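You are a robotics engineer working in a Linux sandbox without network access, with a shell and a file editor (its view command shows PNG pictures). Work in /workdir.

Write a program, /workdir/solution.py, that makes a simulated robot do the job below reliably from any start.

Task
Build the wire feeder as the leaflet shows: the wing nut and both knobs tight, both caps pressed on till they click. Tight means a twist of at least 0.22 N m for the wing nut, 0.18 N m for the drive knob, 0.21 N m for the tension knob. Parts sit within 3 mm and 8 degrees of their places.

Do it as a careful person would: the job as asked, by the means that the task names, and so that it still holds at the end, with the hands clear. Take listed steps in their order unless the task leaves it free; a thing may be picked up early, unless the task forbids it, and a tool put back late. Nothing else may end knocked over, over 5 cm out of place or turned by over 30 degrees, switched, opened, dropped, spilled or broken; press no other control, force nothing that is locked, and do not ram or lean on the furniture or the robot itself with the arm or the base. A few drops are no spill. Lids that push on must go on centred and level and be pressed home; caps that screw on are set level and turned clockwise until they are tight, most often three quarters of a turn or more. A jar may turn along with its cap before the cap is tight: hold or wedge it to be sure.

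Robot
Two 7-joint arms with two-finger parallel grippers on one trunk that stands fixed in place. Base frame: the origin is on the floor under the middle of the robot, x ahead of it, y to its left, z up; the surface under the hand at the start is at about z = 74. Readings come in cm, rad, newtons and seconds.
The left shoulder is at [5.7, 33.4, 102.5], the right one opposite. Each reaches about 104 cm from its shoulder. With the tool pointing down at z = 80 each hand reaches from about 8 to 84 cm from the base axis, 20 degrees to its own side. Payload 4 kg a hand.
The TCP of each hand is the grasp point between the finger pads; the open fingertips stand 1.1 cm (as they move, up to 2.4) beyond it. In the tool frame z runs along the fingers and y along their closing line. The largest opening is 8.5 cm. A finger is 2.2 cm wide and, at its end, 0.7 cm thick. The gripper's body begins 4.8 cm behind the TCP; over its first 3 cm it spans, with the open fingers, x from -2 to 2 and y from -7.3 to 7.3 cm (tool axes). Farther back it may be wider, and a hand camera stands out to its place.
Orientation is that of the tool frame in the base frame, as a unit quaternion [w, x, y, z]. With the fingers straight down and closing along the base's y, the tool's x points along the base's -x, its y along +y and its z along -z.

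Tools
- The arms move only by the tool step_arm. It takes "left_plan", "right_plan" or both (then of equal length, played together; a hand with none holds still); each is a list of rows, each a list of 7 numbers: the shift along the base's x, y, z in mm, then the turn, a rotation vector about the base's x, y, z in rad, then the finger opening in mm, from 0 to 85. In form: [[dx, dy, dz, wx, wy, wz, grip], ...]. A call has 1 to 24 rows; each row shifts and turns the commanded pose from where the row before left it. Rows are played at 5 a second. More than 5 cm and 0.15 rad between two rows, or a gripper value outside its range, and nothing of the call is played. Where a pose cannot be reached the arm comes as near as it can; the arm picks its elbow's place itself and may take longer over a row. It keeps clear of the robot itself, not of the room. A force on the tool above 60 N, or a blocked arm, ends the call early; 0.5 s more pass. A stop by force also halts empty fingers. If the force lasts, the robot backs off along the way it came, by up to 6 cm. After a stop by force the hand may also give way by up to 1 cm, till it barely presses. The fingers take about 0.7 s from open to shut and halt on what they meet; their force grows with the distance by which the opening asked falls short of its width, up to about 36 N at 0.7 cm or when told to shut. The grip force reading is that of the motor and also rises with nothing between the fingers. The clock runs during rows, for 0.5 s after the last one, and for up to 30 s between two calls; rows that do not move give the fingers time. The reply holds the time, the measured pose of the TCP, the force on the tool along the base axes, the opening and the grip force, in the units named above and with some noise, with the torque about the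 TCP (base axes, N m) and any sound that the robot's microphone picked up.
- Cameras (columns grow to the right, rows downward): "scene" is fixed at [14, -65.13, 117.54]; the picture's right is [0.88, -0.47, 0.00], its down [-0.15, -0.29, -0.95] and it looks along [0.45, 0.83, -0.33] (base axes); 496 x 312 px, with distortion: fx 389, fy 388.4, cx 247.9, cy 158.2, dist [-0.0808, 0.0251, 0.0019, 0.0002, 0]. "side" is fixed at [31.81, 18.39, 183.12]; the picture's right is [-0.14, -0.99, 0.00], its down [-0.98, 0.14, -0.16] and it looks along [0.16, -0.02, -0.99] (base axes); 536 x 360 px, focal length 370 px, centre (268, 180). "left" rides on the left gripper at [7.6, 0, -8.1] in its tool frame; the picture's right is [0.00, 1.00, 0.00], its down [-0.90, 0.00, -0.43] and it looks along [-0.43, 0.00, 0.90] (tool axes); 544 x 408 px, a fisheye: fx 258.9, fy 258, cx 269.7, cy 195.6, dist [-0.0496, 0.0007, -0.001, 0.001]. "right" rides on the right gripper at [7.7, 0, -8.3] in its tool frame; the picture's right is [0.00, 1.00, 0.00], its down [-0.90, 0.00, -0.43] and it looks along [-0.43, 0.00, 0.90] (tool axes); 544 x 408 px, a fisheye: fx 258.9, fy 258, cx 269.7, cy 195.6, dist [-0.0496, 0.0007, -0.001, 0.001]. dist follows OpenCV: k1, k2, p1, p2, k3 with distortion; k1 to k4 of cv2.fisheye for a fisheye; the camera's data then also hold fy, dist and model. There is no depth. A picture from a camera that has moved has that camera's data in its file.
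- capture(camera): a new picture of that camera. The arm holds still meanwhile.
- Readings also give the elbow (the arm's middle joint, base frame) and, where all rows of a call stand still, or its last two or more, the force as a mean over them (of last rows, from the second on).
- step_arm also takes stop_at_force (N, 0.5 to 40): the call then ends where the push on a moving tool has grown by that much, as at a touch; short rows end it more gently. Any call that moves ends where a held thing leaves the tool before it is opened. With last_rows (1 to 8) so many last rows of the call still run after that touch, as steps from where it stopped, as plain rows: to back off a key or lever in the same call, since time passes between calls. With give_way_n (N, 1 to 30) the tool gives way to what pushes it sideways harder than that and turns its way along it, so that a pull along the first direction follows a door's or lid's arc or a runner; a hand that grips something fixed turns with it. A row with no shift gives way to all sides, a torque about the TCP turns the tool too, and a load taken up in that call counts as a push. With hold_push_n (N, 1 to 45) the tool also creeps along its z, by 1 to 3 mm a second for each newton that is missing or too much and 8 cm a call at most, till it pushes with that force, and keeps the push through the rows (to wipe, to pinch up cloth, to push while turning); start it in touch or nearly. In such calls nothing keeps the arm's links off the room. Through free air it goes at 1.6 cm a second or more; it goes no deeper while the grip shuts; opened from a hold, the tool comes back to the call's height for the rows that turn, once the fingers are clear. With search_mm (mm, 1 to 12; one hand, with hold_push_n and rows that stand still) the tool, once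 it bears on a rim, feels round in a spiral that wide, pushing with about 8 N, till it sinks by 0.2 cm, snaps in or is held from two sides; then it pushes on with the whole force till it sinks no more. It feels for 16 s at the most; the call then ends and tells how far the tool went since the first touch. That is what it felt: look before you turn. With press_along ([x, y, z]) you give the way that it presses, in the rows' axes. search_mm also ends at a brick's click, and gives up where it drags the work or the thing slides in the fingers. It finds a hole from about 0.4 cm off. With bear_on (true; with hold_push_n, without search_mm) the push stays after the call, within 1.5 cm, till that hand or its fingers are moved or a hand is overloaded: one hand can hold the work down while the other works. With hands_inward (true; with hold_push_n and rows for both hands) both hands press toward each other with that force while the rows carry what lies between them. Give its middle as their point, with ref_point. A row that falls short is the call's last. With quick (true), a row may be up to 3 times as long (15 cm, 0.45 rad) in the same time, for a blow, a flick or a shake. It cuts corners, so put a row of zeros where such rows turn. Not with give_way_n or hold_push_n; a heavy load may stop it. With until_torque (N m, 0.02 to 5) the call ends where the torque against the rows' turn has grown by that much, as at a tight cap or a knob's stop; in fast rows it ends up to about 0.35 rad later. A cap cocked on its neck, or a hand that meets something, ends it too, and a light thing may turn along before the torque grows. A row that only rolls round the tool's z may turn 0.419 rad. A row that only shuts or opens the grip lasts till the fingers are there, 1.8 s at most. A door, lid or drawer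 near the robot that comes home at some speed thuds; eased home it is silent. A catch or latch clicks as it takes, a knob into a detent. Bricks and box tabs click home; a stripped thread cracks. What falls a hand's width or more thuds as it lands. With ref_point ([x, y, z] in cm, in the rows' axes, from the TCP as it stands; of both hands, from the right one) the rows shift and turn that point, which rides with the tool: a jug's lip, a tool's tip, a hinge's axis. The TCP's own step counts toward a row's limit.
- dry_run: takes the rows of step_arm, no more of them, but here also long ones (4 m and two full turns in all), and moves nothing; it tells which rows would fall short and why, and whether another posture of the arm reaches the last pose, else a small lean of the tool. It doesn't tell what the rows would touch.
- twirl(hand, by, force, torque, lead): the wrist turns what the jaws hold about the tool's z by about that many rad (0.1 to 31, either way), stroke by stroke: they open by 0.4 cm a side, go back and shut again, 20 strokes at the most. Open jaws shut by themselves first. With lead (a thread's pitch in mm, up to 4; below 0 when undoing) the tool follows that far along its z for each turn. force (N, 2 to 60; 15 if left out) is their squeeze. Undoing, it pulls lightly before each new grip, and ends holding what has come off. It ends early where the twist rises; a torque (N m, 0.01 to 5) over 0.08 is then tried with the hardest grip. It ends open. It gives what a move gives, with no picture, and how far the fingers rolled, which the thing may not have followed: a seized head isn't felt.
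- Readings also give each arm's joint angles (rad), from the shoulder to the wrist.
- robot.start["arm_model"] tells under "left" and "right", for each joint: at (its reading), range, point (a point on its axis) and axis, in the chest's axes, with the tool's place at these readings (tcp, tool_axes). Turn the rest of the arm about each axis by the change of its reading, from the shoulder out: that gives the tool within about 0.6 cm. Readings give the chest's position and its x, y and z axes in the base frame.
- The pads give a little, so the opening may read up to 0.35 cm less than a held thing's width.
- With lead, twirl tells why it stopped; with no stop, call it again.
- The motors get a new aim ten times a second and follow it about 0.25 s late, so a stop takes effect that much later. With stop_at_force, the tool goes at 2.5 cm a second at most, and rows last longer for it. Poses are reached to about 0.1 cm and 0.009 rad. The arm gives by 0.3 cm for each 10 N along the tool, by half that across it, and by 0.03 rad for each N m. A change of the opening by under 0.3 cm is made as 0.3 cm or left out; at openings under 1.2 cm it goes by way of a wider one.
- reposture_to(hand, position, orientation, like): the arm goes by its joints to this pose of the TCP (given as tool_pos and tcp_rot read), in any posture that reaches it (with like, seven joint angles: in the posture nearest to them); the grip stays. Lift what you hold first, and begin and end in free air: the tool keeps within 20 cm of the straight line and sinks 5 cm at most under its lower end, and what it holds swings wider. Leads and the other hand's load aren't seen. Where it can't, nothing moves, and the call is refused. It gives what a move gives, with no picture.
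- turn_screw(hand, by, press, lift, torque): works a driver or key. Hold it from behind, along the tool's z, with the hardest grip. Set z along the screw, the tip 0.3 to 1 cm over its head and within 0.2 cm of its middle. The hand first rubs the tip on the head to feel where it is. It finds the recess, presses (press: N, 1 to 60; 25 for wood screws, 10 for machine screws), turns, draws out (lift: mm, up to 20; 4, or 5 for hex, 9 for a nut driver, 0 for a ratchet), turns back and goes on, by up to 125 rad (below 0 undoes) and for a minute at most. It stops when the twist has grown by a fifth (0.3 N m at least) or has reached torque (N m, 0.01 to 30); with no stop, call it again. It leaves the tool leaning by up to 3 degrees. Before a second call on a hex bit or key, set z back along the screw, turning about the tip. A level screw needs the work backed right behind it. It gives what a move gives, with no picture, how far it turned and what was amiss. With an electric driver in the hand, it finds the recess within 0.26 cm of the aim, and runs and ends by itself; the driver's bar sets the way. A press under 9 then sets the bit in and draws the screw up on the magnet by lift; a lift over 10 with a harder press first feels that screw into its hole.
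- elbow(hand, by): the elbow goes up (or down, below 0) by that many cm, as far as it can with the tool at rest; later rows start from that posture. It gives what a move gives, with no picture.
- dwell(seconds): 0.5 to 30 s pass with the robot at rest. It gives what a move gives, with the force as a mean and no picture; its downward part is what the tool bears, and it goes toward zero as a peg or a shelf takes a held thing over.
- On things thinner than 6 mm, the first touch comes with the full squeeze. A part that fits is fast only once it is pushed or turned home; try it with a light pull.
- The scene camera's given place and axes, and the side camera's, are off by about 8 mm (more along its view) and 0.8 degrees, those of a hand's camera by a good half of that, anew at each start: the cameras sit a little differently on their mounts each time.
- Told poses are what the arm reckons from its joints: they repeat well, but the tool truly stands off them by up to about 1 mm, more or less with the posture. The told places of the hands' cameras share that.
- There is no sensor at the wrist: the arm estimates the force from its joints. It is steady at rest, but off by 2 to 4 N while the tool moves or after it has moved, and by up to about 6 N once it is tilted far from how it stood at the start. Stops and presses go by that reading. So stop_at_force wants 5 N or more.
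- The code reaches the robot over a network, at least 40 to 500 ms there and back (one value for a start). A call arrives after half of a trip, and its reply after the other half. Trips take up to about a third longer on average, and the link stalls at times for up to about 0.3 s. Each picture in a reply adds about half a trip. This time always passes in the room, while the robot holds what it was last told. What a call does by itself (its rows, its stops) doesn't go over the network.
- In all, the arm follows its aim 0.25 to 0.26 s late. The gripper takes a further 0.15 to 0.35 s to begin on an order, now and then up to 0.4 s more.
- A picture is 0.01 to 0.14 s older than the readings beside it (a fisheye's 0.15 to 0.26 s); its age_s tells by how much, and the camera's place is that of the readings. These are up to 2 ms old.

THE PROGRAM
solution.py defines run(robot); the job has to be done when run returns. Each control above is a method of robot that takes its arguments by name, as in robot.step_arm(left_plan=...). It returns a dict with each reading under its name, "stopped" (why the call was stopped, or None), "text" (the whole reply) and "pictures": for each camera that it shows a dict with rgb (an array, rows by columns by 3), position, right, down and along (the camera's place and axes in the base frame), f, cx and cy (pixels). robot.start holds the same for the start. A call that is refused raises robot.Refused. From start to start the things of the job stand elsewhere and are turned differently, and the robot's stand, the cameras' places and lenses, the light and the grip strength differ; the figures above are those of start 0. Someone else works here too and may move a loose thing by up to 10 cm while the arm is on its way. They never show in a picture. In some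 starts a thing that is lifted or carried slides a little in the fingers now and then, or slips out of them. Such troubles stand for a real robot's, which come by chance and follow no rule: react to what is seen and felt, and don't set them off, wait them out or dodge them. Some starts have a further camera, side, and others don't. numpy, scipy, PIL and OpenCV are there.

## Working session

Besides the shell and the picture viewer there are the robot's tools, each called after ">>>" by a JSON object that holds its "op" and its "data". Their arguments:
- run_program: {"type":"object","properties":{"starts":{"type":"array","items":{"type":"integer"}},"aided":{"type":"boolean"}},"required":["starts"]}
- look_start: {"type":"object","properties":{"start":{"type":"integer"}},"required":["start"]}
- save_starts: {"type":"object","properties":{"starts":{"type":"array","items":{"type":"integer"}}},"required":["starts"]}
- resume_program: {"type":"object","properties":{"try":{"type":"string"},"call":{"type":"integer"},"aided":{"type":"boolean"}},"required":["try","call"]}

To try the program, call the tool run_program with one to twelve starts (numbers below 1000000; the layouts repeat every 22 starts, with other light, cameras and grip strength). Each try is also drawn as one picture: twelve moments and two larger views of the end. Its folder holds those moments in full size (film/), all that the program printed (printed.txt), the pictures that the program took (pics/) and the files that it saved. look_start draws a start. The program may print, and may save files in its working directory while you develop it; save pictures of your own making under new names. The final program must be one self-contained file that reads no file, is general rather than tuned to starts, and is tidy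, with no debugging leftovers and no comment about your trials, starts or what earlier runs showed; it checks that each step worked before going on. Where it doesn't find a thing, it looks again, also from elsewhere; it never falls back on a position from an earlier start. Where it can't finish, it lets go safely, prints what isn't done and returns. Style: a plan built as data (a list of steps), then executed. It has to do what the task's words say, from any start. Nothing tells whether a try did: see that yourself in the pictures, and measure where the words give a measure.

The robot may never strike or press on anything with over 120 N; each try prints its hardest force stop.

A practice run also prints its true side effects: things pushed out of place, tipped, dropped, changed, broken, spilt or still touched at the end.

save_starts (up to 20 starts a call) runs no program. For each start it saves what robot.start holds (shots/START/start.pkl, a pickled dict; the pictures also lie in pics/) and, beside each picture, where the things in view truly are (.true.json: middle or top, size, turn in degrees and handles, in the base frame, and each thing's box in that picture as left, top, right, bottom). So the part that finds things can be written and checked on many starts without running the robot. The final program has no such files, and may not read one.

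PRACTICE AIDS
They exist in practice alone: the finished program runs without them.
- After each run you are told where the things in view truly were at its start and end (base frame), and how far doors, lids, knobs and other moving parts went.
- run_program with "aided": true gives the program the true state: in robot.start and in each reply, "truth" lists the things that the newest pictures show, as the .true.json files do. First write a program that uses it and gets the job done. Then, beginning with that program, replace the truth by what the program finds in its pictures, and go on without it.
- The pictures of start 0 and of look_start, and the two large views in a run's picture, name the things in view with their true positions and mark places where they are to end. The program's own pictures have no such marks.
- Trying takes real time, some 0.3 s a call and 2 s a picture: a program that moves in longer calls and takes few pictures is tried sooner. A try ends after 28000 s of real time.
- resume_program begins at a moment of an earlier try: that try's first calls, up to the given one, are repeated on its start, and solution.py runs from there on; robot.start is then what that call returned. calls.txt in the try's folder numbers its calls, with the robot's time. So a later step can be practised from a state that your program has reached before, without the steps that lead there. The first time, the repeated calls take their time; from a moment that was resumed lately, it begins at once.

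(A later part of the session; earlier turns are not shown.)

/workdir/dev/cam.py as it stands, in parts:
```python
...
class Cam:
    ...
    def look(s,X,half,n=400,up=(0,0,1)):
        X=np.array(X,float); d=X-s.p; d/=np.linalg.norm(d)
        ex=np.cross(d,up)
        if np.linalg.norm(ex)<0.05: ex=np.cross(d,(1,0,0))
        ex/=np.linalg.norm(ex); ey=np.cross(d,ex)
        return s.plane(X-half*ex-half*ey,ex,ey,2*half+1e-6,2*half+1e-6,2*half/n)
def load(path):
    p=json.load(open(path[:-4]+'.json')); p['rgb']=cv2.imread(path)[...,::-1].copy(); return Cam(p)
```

View /tmp/leaf0.png

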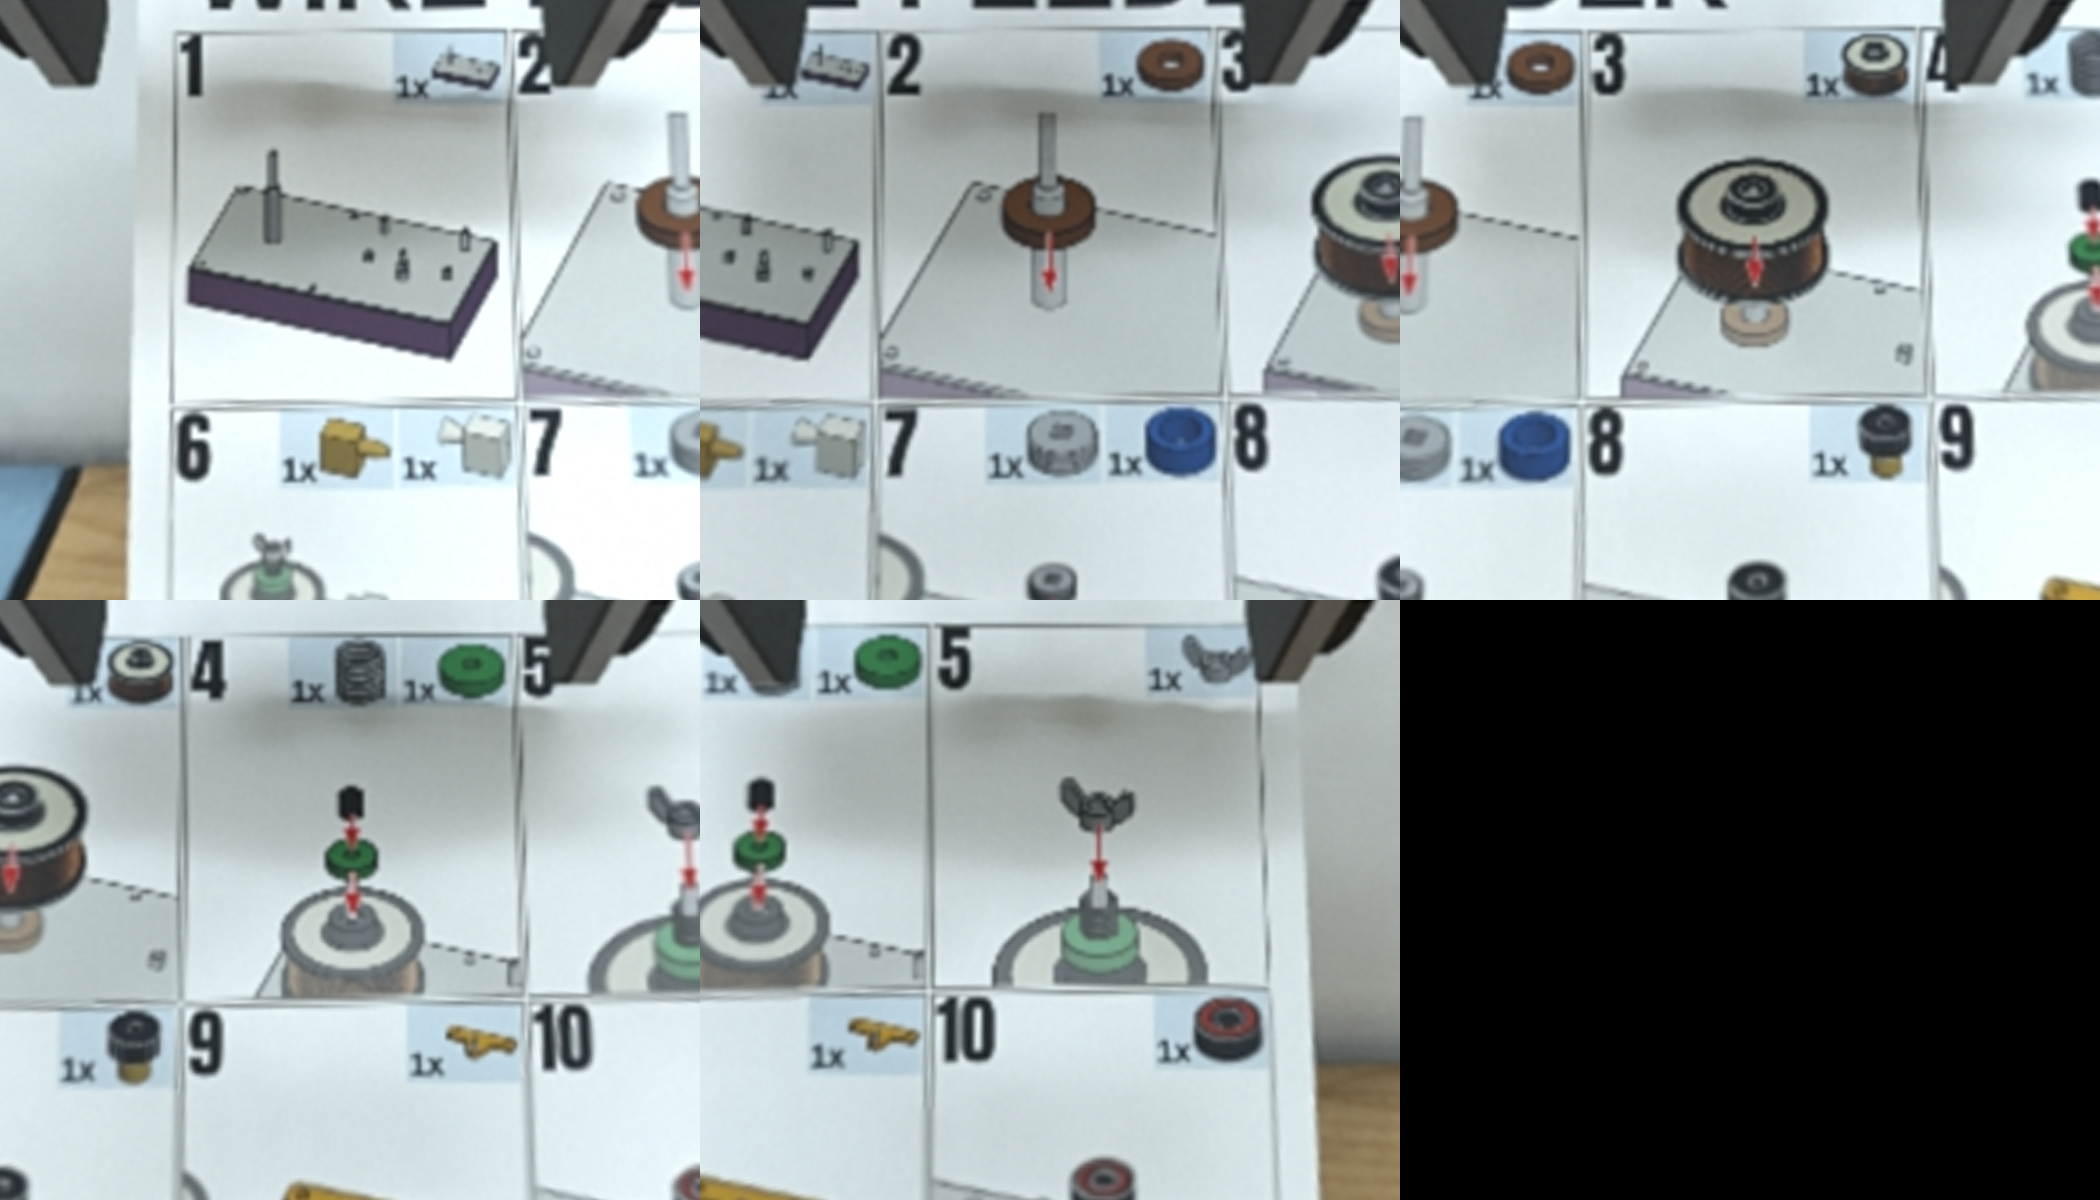

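View /tmp/leaf1.png

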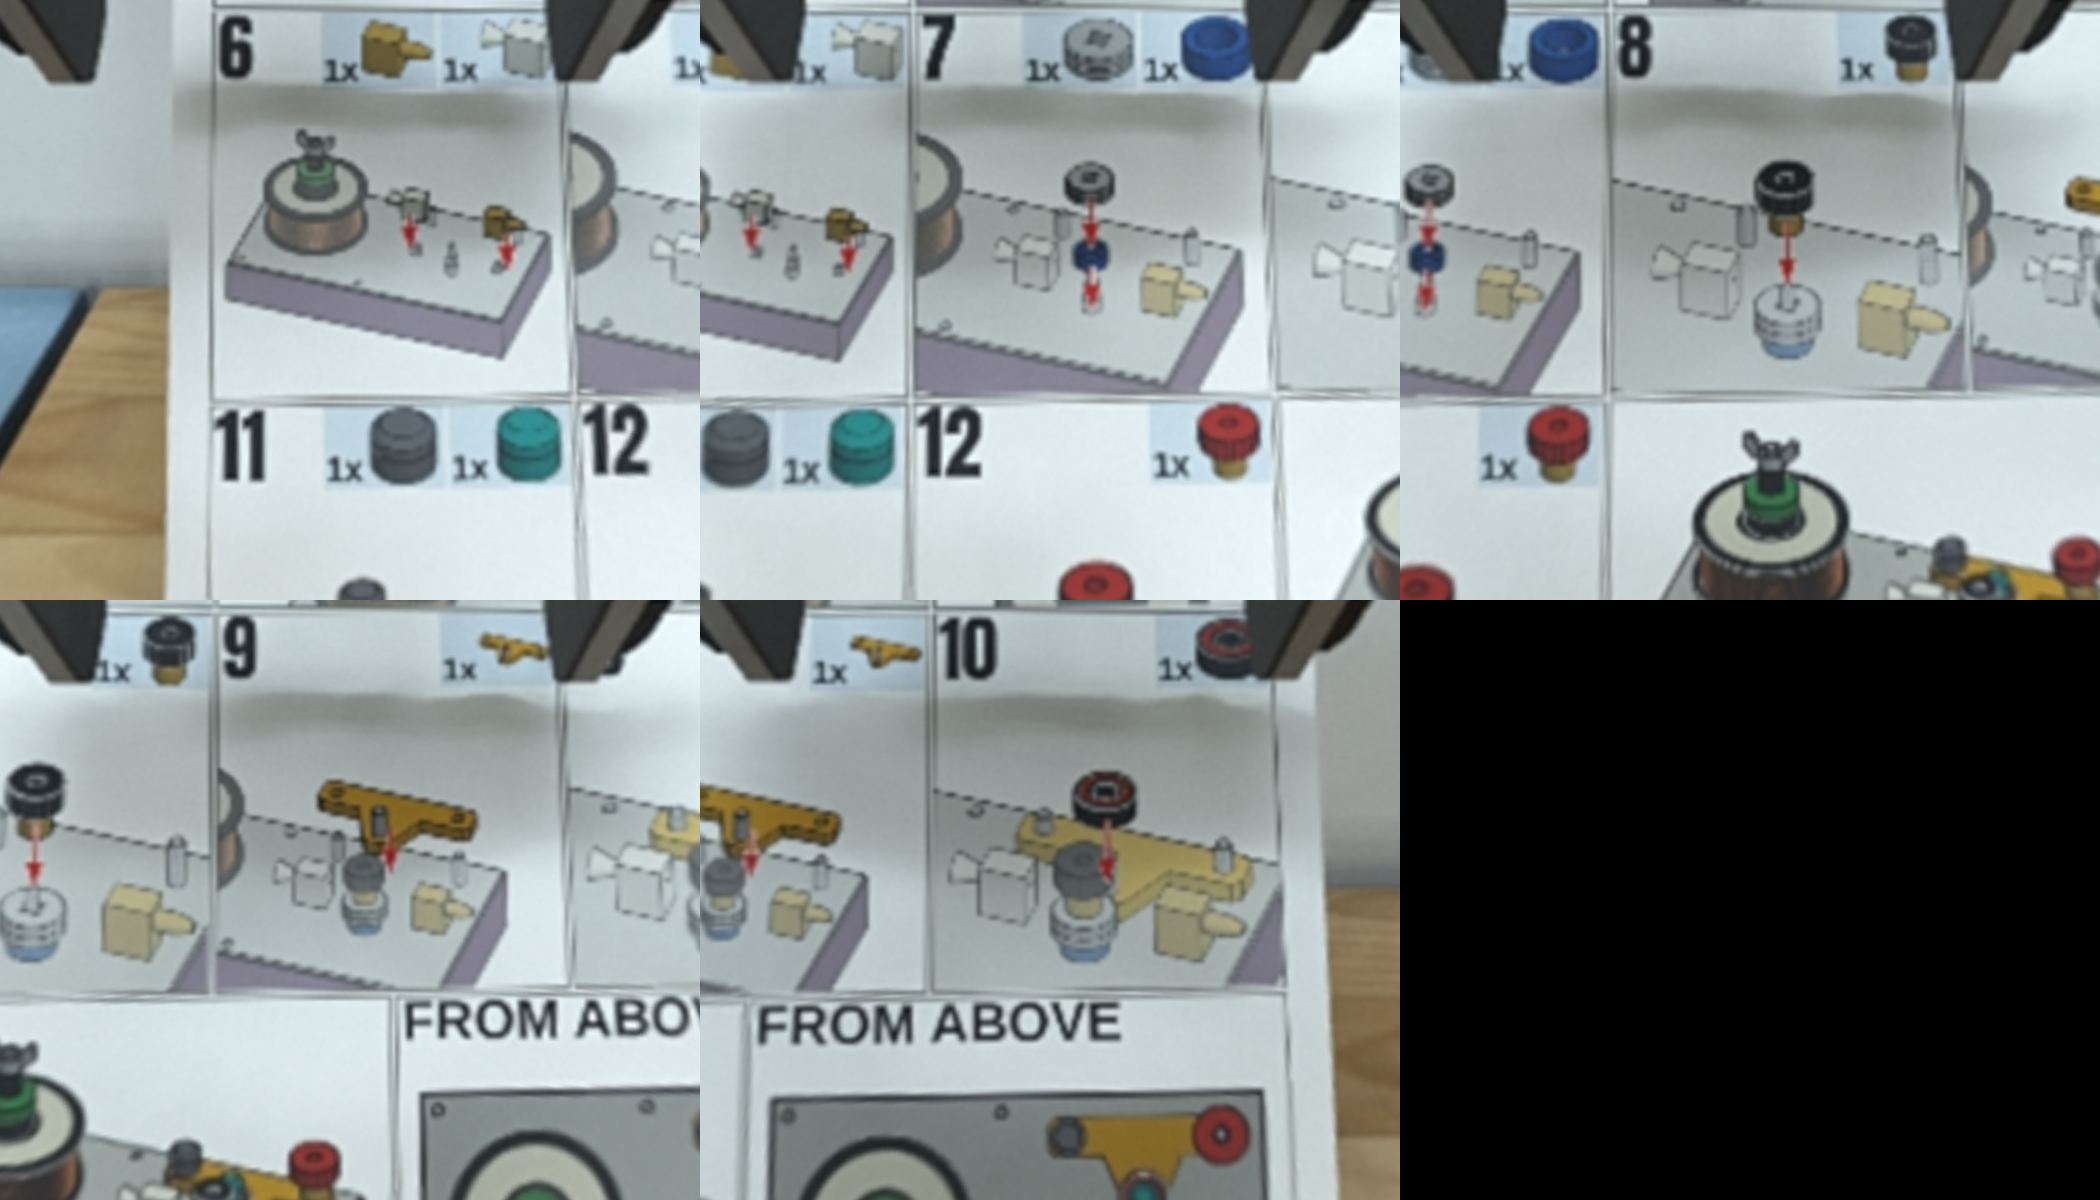

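View /tmp/leaf2.png

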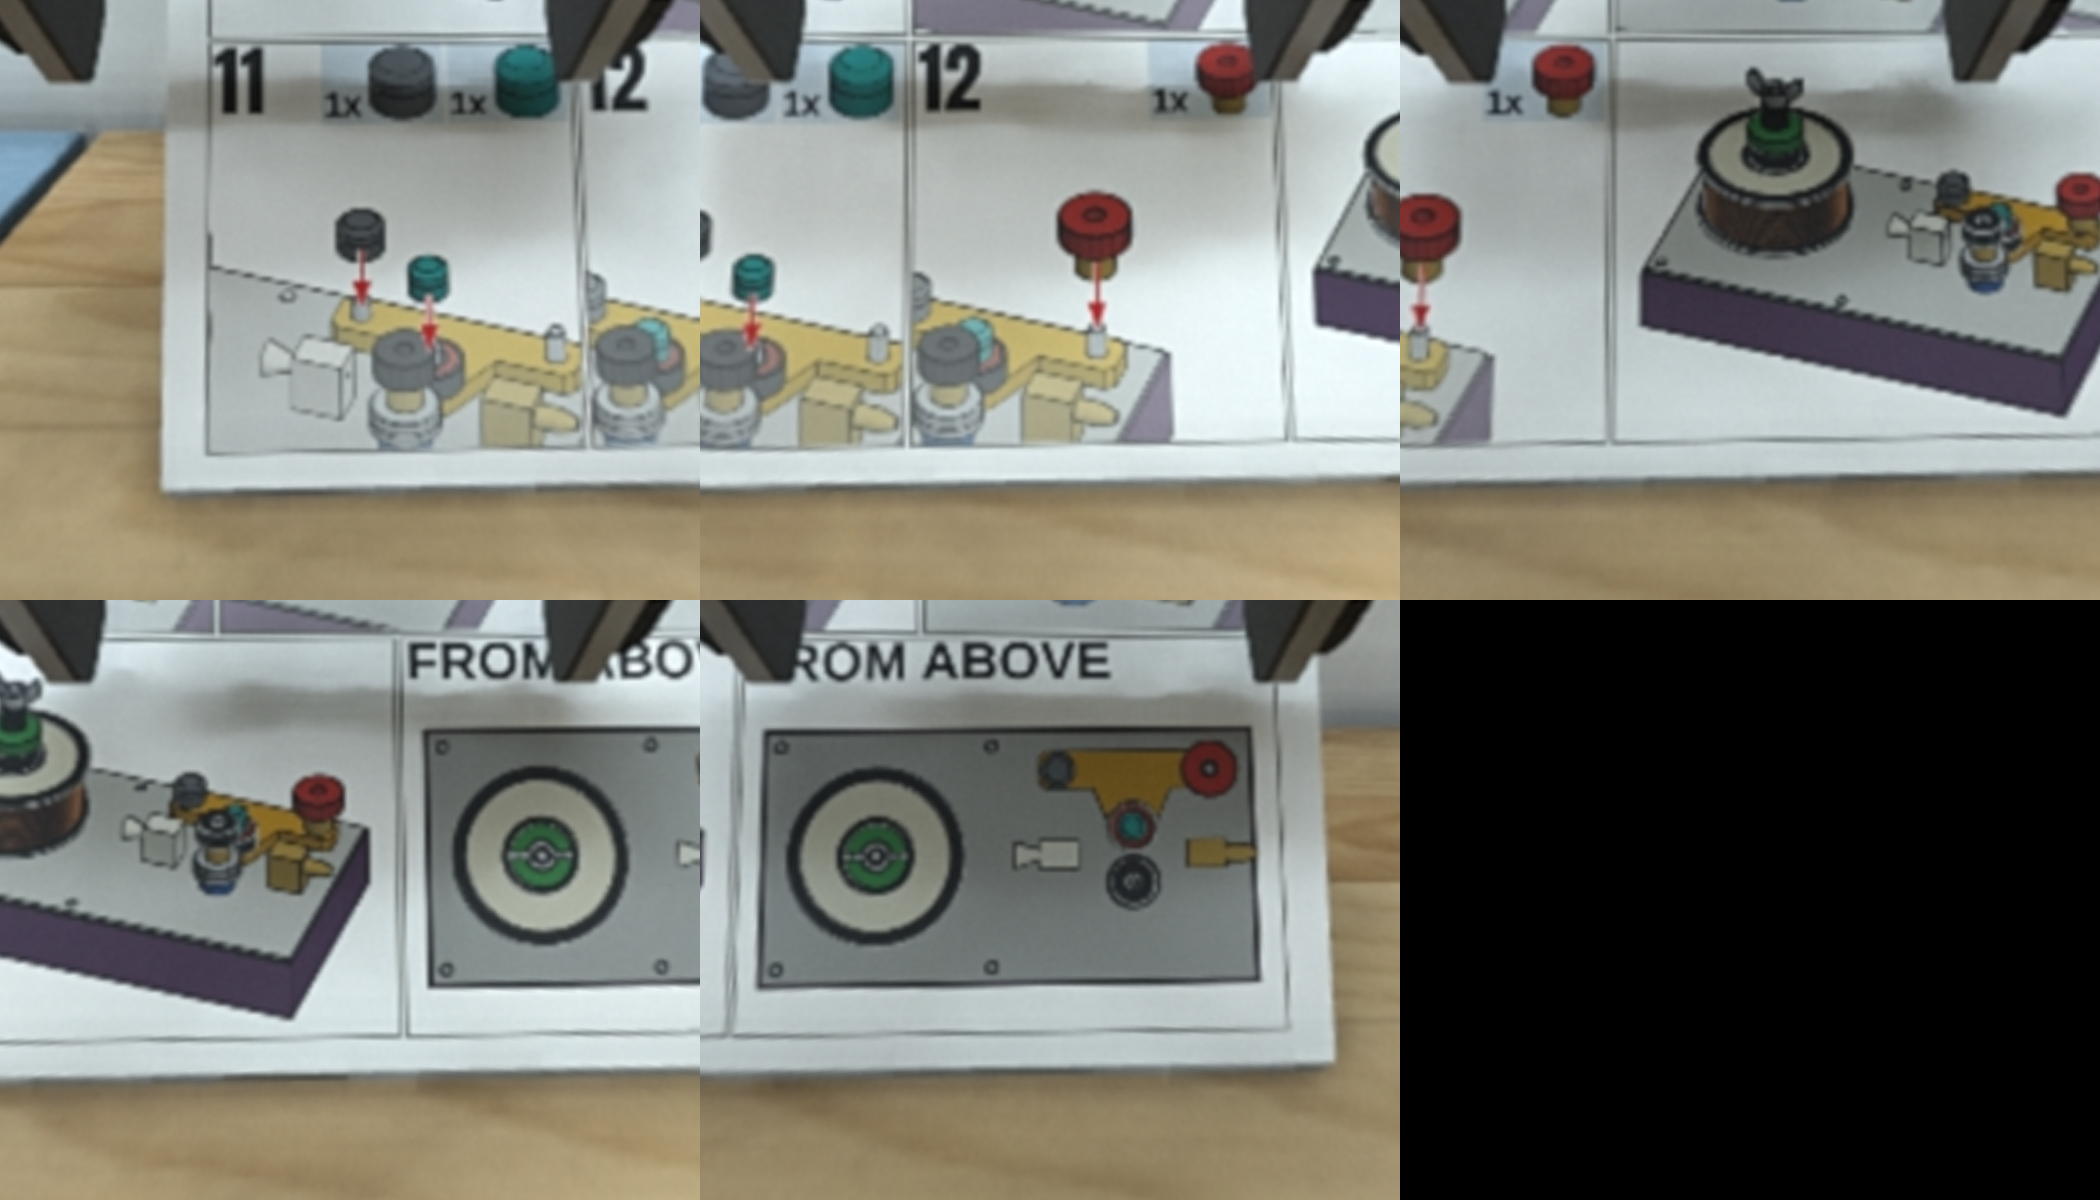

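```bash
cd /workdir; cat > dev/mv.py <<'E'
import numpy as np
from scipy.spatial.transform import Rotation as Rot
def q2R(q): return Rot.from_quat([q[1],q[2],q[3],q[0]])
DOWN=Rot.from_matrix([[-1,0,0],[0,1,0],[0,0,-1]])
def yawR(d,pitch=0): return Rot.from_euler('z',d,degrees=True)*Rot.from_euler('y',-pitch,degrees=True)*DOWN
class Arm:
    def __init__(s,robot,side):
        s.r=robot; s.side=side; st=robot.start; s.last=st
        s.p=np.array(st[side+'_tool_pos'],float); s.R=q2R(st[side+'_tcp_rot']); s.g=min(85,st[side+'_width']*10)
    def sync(s):
        s.p=np.array(s.last[s.side+'_tool_pos'],float); s.R=q2R(s.last[s.side+'_tcp_rot'])
    def go(s,p=None,R=None,g=None,v=4.0,w=0.14,n=1,**kw):
        p=s.p if p is None else np.array(p,float); R=s.R if R is None else R; g=s.g if g is None else g
        d=p-s.p; rv=(R*s.R.inv()).as_rotvec()
        n=int(max(n,np.ceil(np.linalg.norm(d)/v),np.ceil(np.linalg.norm(rv)/w)))
        rows=[[*(d*10/n),*(rv/n),g] for _ in range(n)]
        rows=[[float(x) for x in r] for r in rows]
        for i in range(0,n,24):
            s.last=s.r.step_arm(**{s.side+'_plan':rows[i:i+24]},**kw)
            if s.last['stopped']: break
        s.p=p; s.R=R; s.g=g
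        if s.last['stopped']:
            print('stopped',s.last['stopped']); s.sync()
        elif np.linalg.norm(s.p-s.last[s.side+'_tool_pos'])>0.5:
            print('short',s.p,s.last[s.side+'_tool_pos'],s.last['text'].split('\n')[-3:]); s.sync()
        return s.last
    def cap(s): return s.r.capture(camera=s.side)
    def view(s,X,dist,yaw,pitch,off=10):
        R=yawR(yaw,pitch); a=np.radians(25.5-off)
        d=R.apply([-np.sin(a),0,np.cos(a)]); cam=np.array(X)-d*dist
        s.go(cam-R.apply([7.6,0,-8.1]),R); return s.cap()
E
cat > solution.py <<'E'
import sys; sys.path.insert(0,'/workdir/dev')
from mv import *
import time
def run(robot):
    T={t['name']:t for t in robot.start['truth']}
    print(robot.start['truth'][0])
    L=Arm(robot,'left'); R=Arm(robot,'right')
    L.go([45,45,110])
    # base, from several sides
    for X in ([57,7,79],[61,7,79]):
      for yaw,pitch in ((0,0),(0,35),(45,35),(90,35),(90,0),(-45,0)):
        R.view(X,17,yaw,pitch,off=10)
    R.go([55,0,100],yawR(0))
    for n in ('outlet guide','drive roll','pressure roller','inlet guide','drive knob','tension knob','roller cap','pivot cap','shaft spacer'):
        c=np.array(T[n]['centre'])
        R.go(c+[0,0,12],yawR(0))
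        R.go(c+[6,0,4],yawR(0)); R.cap()
        R.view(c,15,0,35,off=12)
        R.go(c+[0,0,12],yawR(0))
    R.go([45,-30,110],yawR(0))
    for yaw,pitch in ((0,0),(0,35),(-45,35),(-90,35)):
        L.view([57,21.5,85],21,yaw,pitch)
    L.go([50,35,100],yawR(0))
    for n in ('brake disc','brake spring','spool washer','wing nut','pressure arm','small wire spool'):
        c=np.array(T[n]['centre'])
        L.go([c[0],c[1],100],yawR(0))
        L.go(c+[4,0,6 if n!='brake spring' else 8],yawR(0)); L.cap()
        if n in('wing nut','small wire spool','brake disc'): L.view(c,17,0,30,off=12)
        if n=='wing nut':
            L.view(c,15,-45,20,off=12);L.view(c,15,45,20,off=12)
        L.go([c[0],c[1],100],yawR(0))
E
```

```text
(no output)
```

>>> {"op": "run_program", "data": {"starts": [0], "aided": true}}

```text
start 0: the program ran to its end; ended at 165 s after 124 calls; force stops 0; side effects: none; picture: runs/003_start0/film.png
truly, at the start (base frame, cm): brake disc middle [40.3, 30.3, 74.5], turned -179.0 degrees; small wire spool middle [56.2, 44.1, 76.9], turned -16.0 degrees; spool washer middle [69.3, 25.9, 74.5], turned -46.0 degrees; brake spring middle [46.9, 13.7, 75.0], turned 3.0 degrees; inlet guide middle [67.0, -16.9, 75.3], turned -168.0 degrees; outlet guide middle [48.8, -5.3, 75.3], turned -91.0 degrees; shaft spacer middle [44.7, 5.2, 74.5], turned 1.0 degrees; drive roll middle [52.6, -12.9, 74.6], turned 166.0 degrees; pressure arm middle [75.1, 13.4, 75.5], turned 118.0 degrees; pressure roller middle [63.0, -10.1, 74.6], turned 114.0 degrees; wing nut middle [66.9, 37.9, 74.8], turned 132.0 degrees; drive knob middle [69.9, -10.5, 75.4], turned 75.0 degrees; roller cap middle [71.2, 1.2, 74.7], turned -7.0 degrees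; pivot cap middle [34.8, -2.1, 74.8], turned -73.0 degrees; tension knob middle [78.2, -13.6, 75.5], turned 135.0 degrees; feeder base middle [57.0, 14.0, 82.0], turned -90.0 degrees
truly, at the end (base frame, cm): brake disc middle [40.3, 30.3, 74.5], turned -179.0 degrees; small wire spool middle [56.2, 44.1, 76.9], turned -16.0 degrees; spool washer middle [69.3, 25.9, 74.5], turned -46.0 degrees; brake spring middle [46.9, 13.7, 75.0], turned 3.0 degrees; inlet guide middle [67.0, -16.9, 75.3], turned -168.0 degrees; outlet guide middle [48.8, -5.3, 75.3], turned -91.0 degrees; shaft spacer middle [44.7, 5.2, 74.5], turned 1.0 degrees; drive roll middle [52.6, -12.9, 74.6], turned 166.0 degrees; pressure arm middle [75.1, 13.4, 75.5], turned 118.0 degrees; pressure roller middle [63.0, -10.1, 74.6], turned 114.0 degrees; wing nut middle [66.9, 37.9, 74.8], turned 132.0 degrees; drive knob middle [69.9, -10.5, 75.4], turned 75.0 degrees; roller cap middle [71.2, 1.2, 74.7], turned -7.0 degrees; pivot cap middle [34.8, -2.1, 74.8], turned -73.0 degrees; tension knob middle [78.2, -13.6, 75.5], turned 135.0 degrees; magnet middle [53.7, 57.0, 75.7], turned -90.0 degrees
 'chest position: [0.01, -0.0, 102.49]', 'chest axes: [[1.0, 0.0, 0.0], [0.0, 1.0, 0.0], [0.0, 0.0, 1.0]]']
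short [ 78.2 -13.6  87.5] [78.1, -13.53, 86.75] ["right joints allow a turn about the tool's z of: [5.76, -0.175]", 'chest position: [0.01, -0.0, 102.49]', 'chest axes: [[1.0, 0.0, 0.0], [0.0, 1.0, 0.0], [0.0, 0.0, 1.0]]']
short [71.2  1.2 86.7] [74.69, -6.7, 86.67] ["right joints allow a turn about the tool's z of: [5.76, -0.349]", 'chest position: [0.01, -0.0, 102.49]', 'chest axes: [[1.0, 0.0, 0.0], [0.0, 1.0, 0.0], [0.0, 0.0, 1.0]]']
short [77.2  1.2 78.7] [74.67, -6.11, 86.0] ["right joints allow a turn about the tool's z of: [5.76, -0.349]", 'chest position: [0.01, -0.0, 102.49]', 'chest axes: [[1.0, 0.0, 0.0], [0.0, 1.0, 0.0], [0.0, 0.0, 1.0]]']
short [50.7  5.2 78.5] [50.07, 5.49, 79.79] ["right joints allow a turn about the tool's z of: [6.109, -1.396]", 'chest position: [-0.07, -0.01, 102.5]', 'chest axes: [[1.0, 0.0, 0.0007], [0.0, 1.0, 0.0001], [-0.0007, -0.0001, 1.0]]']
stopped stopped in row 4 (right hand): the held thing left the tool; the commanded pose is now the measured one
short [57.         26.83259158 96.08169198] [54.52, 25.83, 95.95] ["left joints allow a turn about the tool's z of: [0.0, -6.109]", 'chest position: [-0.0, -0.0, 102.48]', 'chest axes: [[1.0, 0.0, 0.0], [0.0, 1.0, 0.0], [0.0, 0.0, 1.0]]']
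short [39.22976528 30.3        83.61655854] [40.24, 30.3, 83.19] ["left joints allow a turn about the tool's z of: [1.745, -4.363]", 'chest position: [-0.0, -0.0, 102.48]', 'chest axes: [[1.0, 0.0, 0.0], [0.0, 1.0, 0.0], [0.0, 0.0, 1.0]]']
short [68.05468579 36.74531421 82.29613019] [67.54, 36.72, 82.52] ["left joints allow a turn about the tool's z of: [0.0, -6.109]", 'chest position: [-0.0, -0.0, 102.48]', 'chest axes: [[1.0, 0.0, 0.0], [0.0, 1.0, 0.0], [0.0, 0.0, 1.0]]']
short [ 75.1  13.4 100. ] [72.64, 20.32, 99.99] ["left joints allow a turn about the tool's z of: [0.175, -5.934]", 'chest position: [-0.0, -0.0, 102.48]', 'chest axes: [[1.0, 0.0, 0.0], [0.0, 1.0, 0.0], [0.0, 0.0, 1.0]]']
short [79.1 13.4 81.5] [74.96, 17.73, 92.72] ["left joints allow a turn about the tool's z of: [0.175, -5.934]", 'chest position: [-0.0, -0.0, 102.48]', 'chest axes: [[1.0, 0.0, 0.0], [0.0, 1.0, 0.0], [0.0, 0.0, 1.0]]']
short [ 75.1  13.4 100. ] [74.81, 17.25, 93.49] ["left joints allow a turn about the tool's z of: [0.175, -5.934]", 'chest position: [-0.0, -0.0, 102.48]', 'chest axes: [[1.0, 0.0, 0.0], [0.0, 1.0, 0.0], [0.0, 0.0, 1.0]]']
```

```bash
cd /workdir; head -12 runs/003_start0/printed.txt | cut -c1-400; ls runs/003_start0/pics/*.png | xargs -n1 basename | tr '\n' ' '; cat > dev/v1.py <<'E'
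import sys,glob; sys.path.insert(0,'dev')
from cam import *
fs=sorted(glob.glob('runs/003_start0/pics/*right.png'))[1:]
ims=[load(f).look([59,6,79],7,600,up=(0,0,1))[...,::-1] for f in fs[:12]]
cv2.imwrite('/tmp/a.png',np.vstack([np.hstack(ims[0:3]),np.hstack(ims[3:6])]))
cv2.imwrite('/tmp/b.png',np.vstack([np.hstack(ims[6:9]),np.hstack(ims[9:12])]))
E
python3 dev/v1.py
```

```text
{'name': 'brake disc', 'centre': [40.3, 30.3, 74.5], 'size': [4.4, 4.4, 1.0], 'yaw': -179.0, 'tilt': 0, 'foot_top_z': [74.0, 75.0]}
short [57.          4.75390675 87.5373791 ] [56.44, 4.89, 87.52] ["right joints allow a turn about the tool's z of: [6.109, 0.0]", 'chest position: [0.01, -0.0, 102.49]', 'chest axes: [[1.0, 0.0, 0.0], [0.0, 1.0, 0.0], [0.0, 0.0, 1.0]]']
short [57.         10.05694761 87.2817177 ] [56.51, 4.97, 87.48] ["right joints allow a turn about the tool's z of: [6.109, 0.0]", 'chest position: [0.01, -0.0, 102.49]', 'chest axes: [[1.0, 0.0, 0.0], [0.0, 1.0, 0.0], [0.0, 0.0, 1.0]]']
short [61.          4.75390675 87.5373791 ] [60.39, 4.98, 87.56] ["right joints allow a turn about the tool's z of: [6.109, 0.0]", 'chest position: [0.01, -0.0, 102.49]', 'chest axes: [[1.0, 0.0, 0.0], [0.0, 1.0, 0.0], [0.0, 0.0, 1.0]]']
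short [61.         10.05694761 87.2817177 ] [60.39, 4.97, 87.57] ["right joints allow a turn about the tool's z of: [6.109, 0.0]", 'chest position: [0.01, -0.0, 102.49]', 'chest axes: [[1.0, 0.0, 0.0], [0.0, 1.0, 0.0], [0.0, 0.0, 1.0]]']
short [ 78.2 -13.6  87.5] [74.72, -12.4, 87.39] ["right joints allow a turn about the tool's z of: [5.76, -0.175]", 'chest position: [0.01, -0.0, 102.49]', 'chest axes: [[1.0, 0.0, 0.0], [0.0, 1.0, 0.0], [0.0, 0.0, 1.0]]']
short [ 84.2 -13.6  79.5] [75.0, -12.53, 87.05] ["right joints allow a turn about the tool's z of: [5.76, -0.175]", 'chest position: [0.01, -0.0, 102.49]', 'chest axes: [[1.0, 0.0, 0.0], [0.0, 1.0, 0.0], [0.0, 0.0, 1.0]]']
short [ 78.2 -13.6  87.5] [78.1, -13.53, 86.75] ["right joints allow a turn about the tool's z of: [5.76, -0.175]", 'chest position: [0.01, -0.0, 102.49]', 'chest axes: [[1.0, 0.0, 0.0], [0.0, 1.0, 0.0], [0.0, 0.0, 1.0]]']
short [71.2  1.2 86.7] [74.69, -6.7, 86.67] ["right joints allow a turn about the tool's z of: [5.76, -0.349]", 'chest position: [0.01, -0.0, 102.49]', 'chest axes: [[1.0, 0.0, 0.0], [0.0, 1.0, 0.0], [0.0, 0.0, 1.0]]']
short [77.2  1.2 78.7] [74.67, -6.11, 86.0] ["right joints allow a turn about the tool's z of: [5.76, -0.349]", 'chest position: [0.01, -0.0, 102.49]', 'chest axes: [[1.0, 0.0, 0.0], [0.0, 1.0, 0.0], [0.0, 0.0, 1.0]]']
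short [50.7  5.2 78.5] [50.07, 5.49, 79.79] ["right joints allow a turn about the tool's z of: [6.109, -1.396]", 'chest position: [-0.07, -0.01, 102.5]', 'chest axes: [[1.0, 0.0, 0.0007], [0.0, 1.0, 0.0001], [-0.0007, -0.0001, 1.0]]']
stopped stopped in row 4 (right hand): the held thing left the tool; the commanded pose is now the measured one
000_left.png 000_right.png 000_scene.png 000_side.png 003_right.png 006_right.png 008_right.png 010_right.png 013_right.png 015_right.png 018_right.png 020_right.png 022_right.png 025_right.png 027_right.png 030_right.png 035_right.png 037_right.png 042_right.png 044_right.png 049_right.png 051_right.png 056_right.png 058_right.png 063_right.png 066_right.png 070_right.png 073_right.png 078_right.png 080_right.png 085_right.png 087_right.png 092_right.png 094_right.png 100_left.png 102_left.png 104_left.png 107_left.png 111_left.png 114_left.png 119_left.png 124_left.png 128_left.png 131_left.png 133_left.png 135_left.png 140_left.png 145_left.png 147_left.png 
```

View /tmp/a.png

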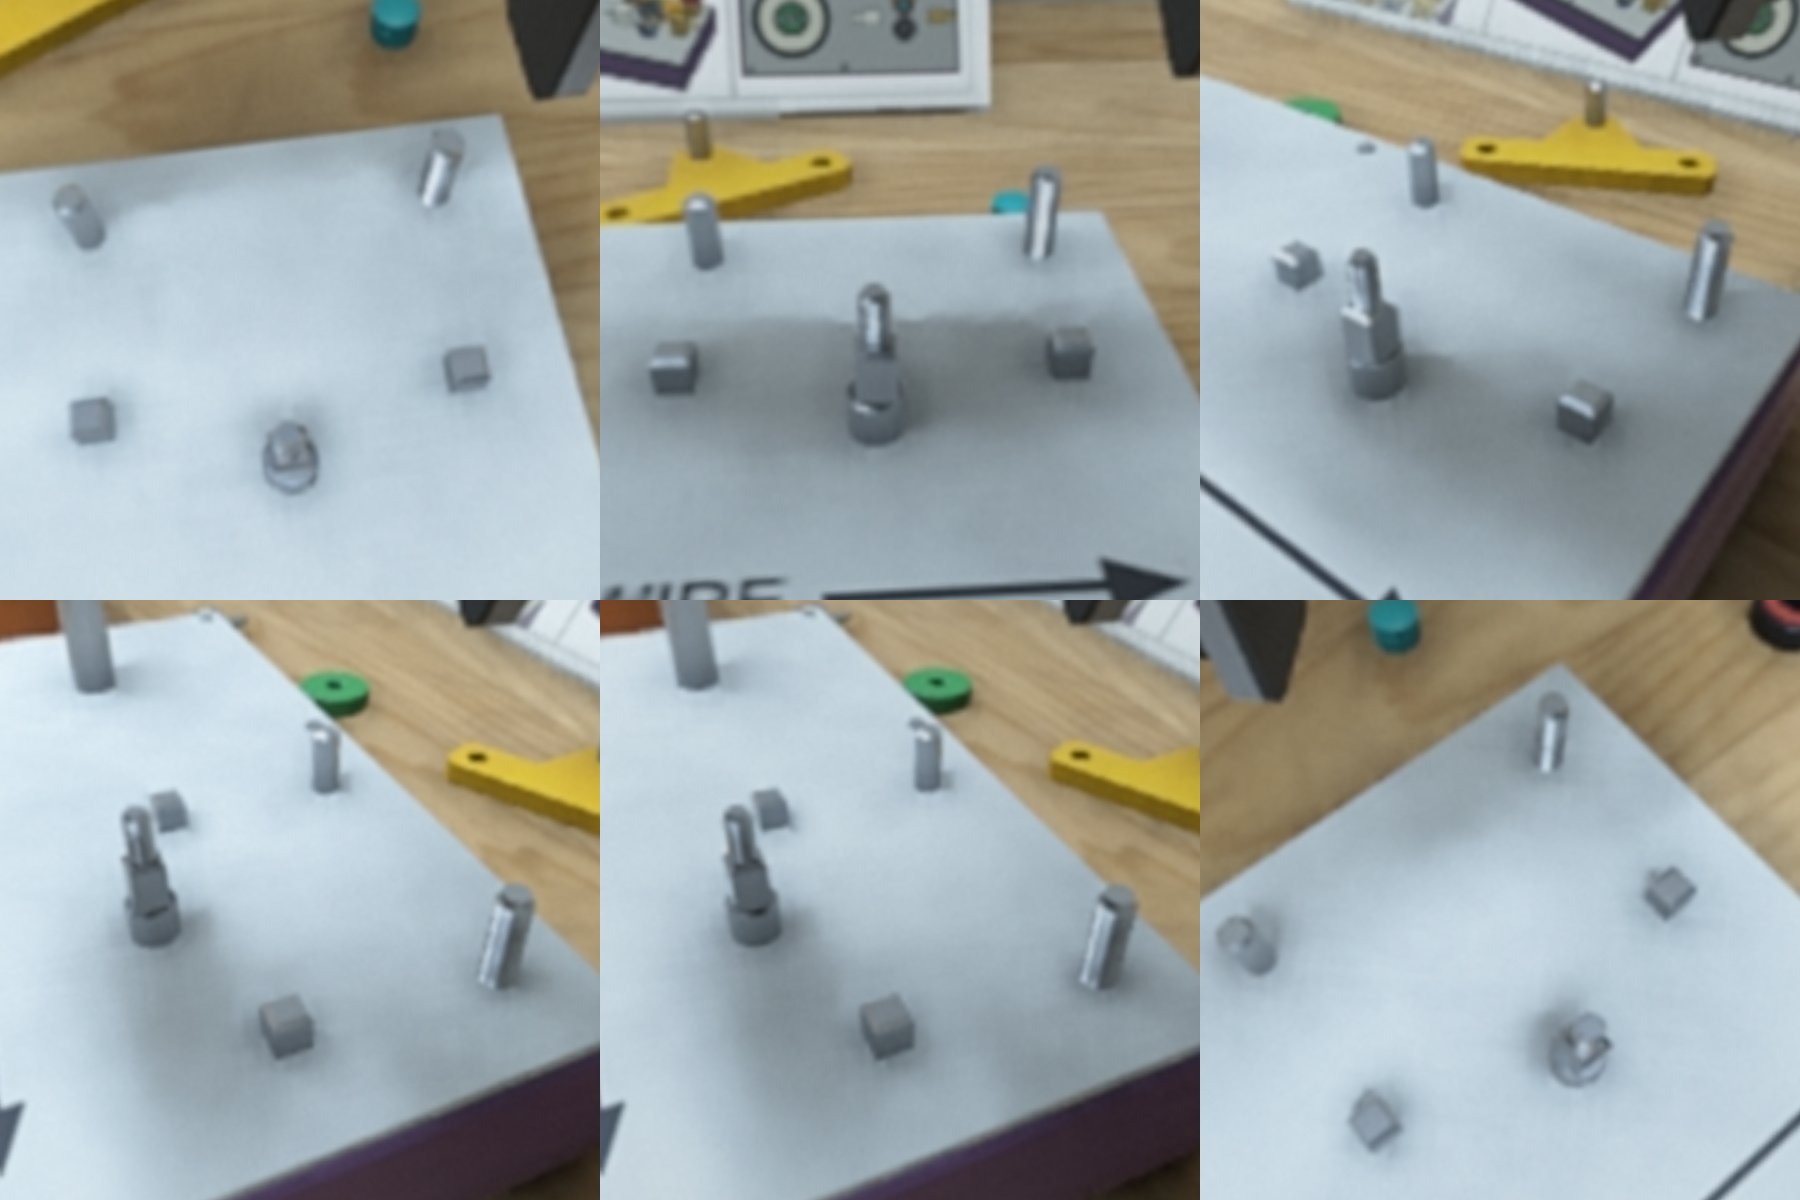

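View /workdir/runs/003_start0/film.png

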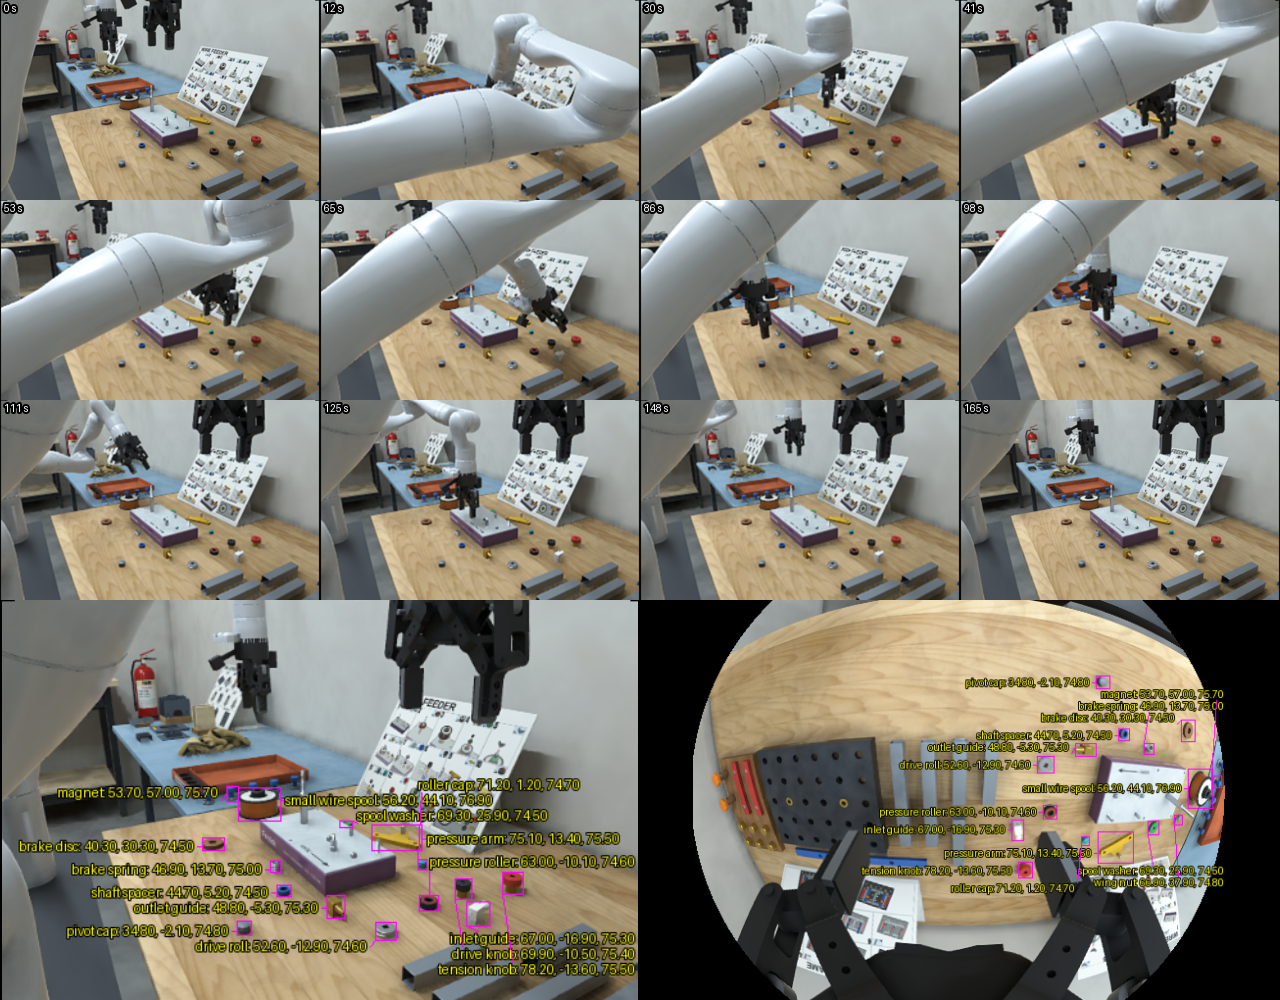

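```bash
cd /workdir; cat > dev/v2.py <<'E'
import sys,glob; sys.path.insert(0,'dev')
from cam import *
T={t['name']:t for t in json.load(open('shots/0/pics/000_right.true.json'))['things']}
fs=sorted(glob.glob('runs/003_start0/pics/*right.png'))[13:]
ims=[]
for i,n in enumerate(('outlet guide','drive roll','pressure roller','inlet guide','drive knob','tension knob','roller cap','pivot cap','shaft spacer')):
    for f in fs[2*i:2*i+2]:
        ims.append(load(f).look(T[n]['centre'],2.8,330,up=(0.3,0,1))[...,::-1])
cv2.imwrite('/tmp/a.png',np.vstack([np.hstack(ims[i:i+6]) for i in (0,6,12)]))
fs=sorted(glob.glob('runs/003_start0/pics/*left.png'))[1:]
L=[([57,21.5,84],7)]*4+[(T['brake disc']['centre'],3)]*2+[(T['brake spring']['centre'],2),(T['spool washer']['centre'],3)]+[(T['wing nut']['centre'],2.5)]*4+[(T['pressure arm']['centre'],6.5)]+[(T['small wire spool']['centre'],7)]*2
ims=[load(f).look(X,h,400,up=(0.3,0,1))[...,::-1] for f,(X,h) in zip(fs,L)]
cv2.imwrite('/tmp/b.png',np.vstack([np.hstack(ims[i:i+5]) for i in (0,5,10)]))
E
python3 dev/v2.py
```

```text
(no output)
```

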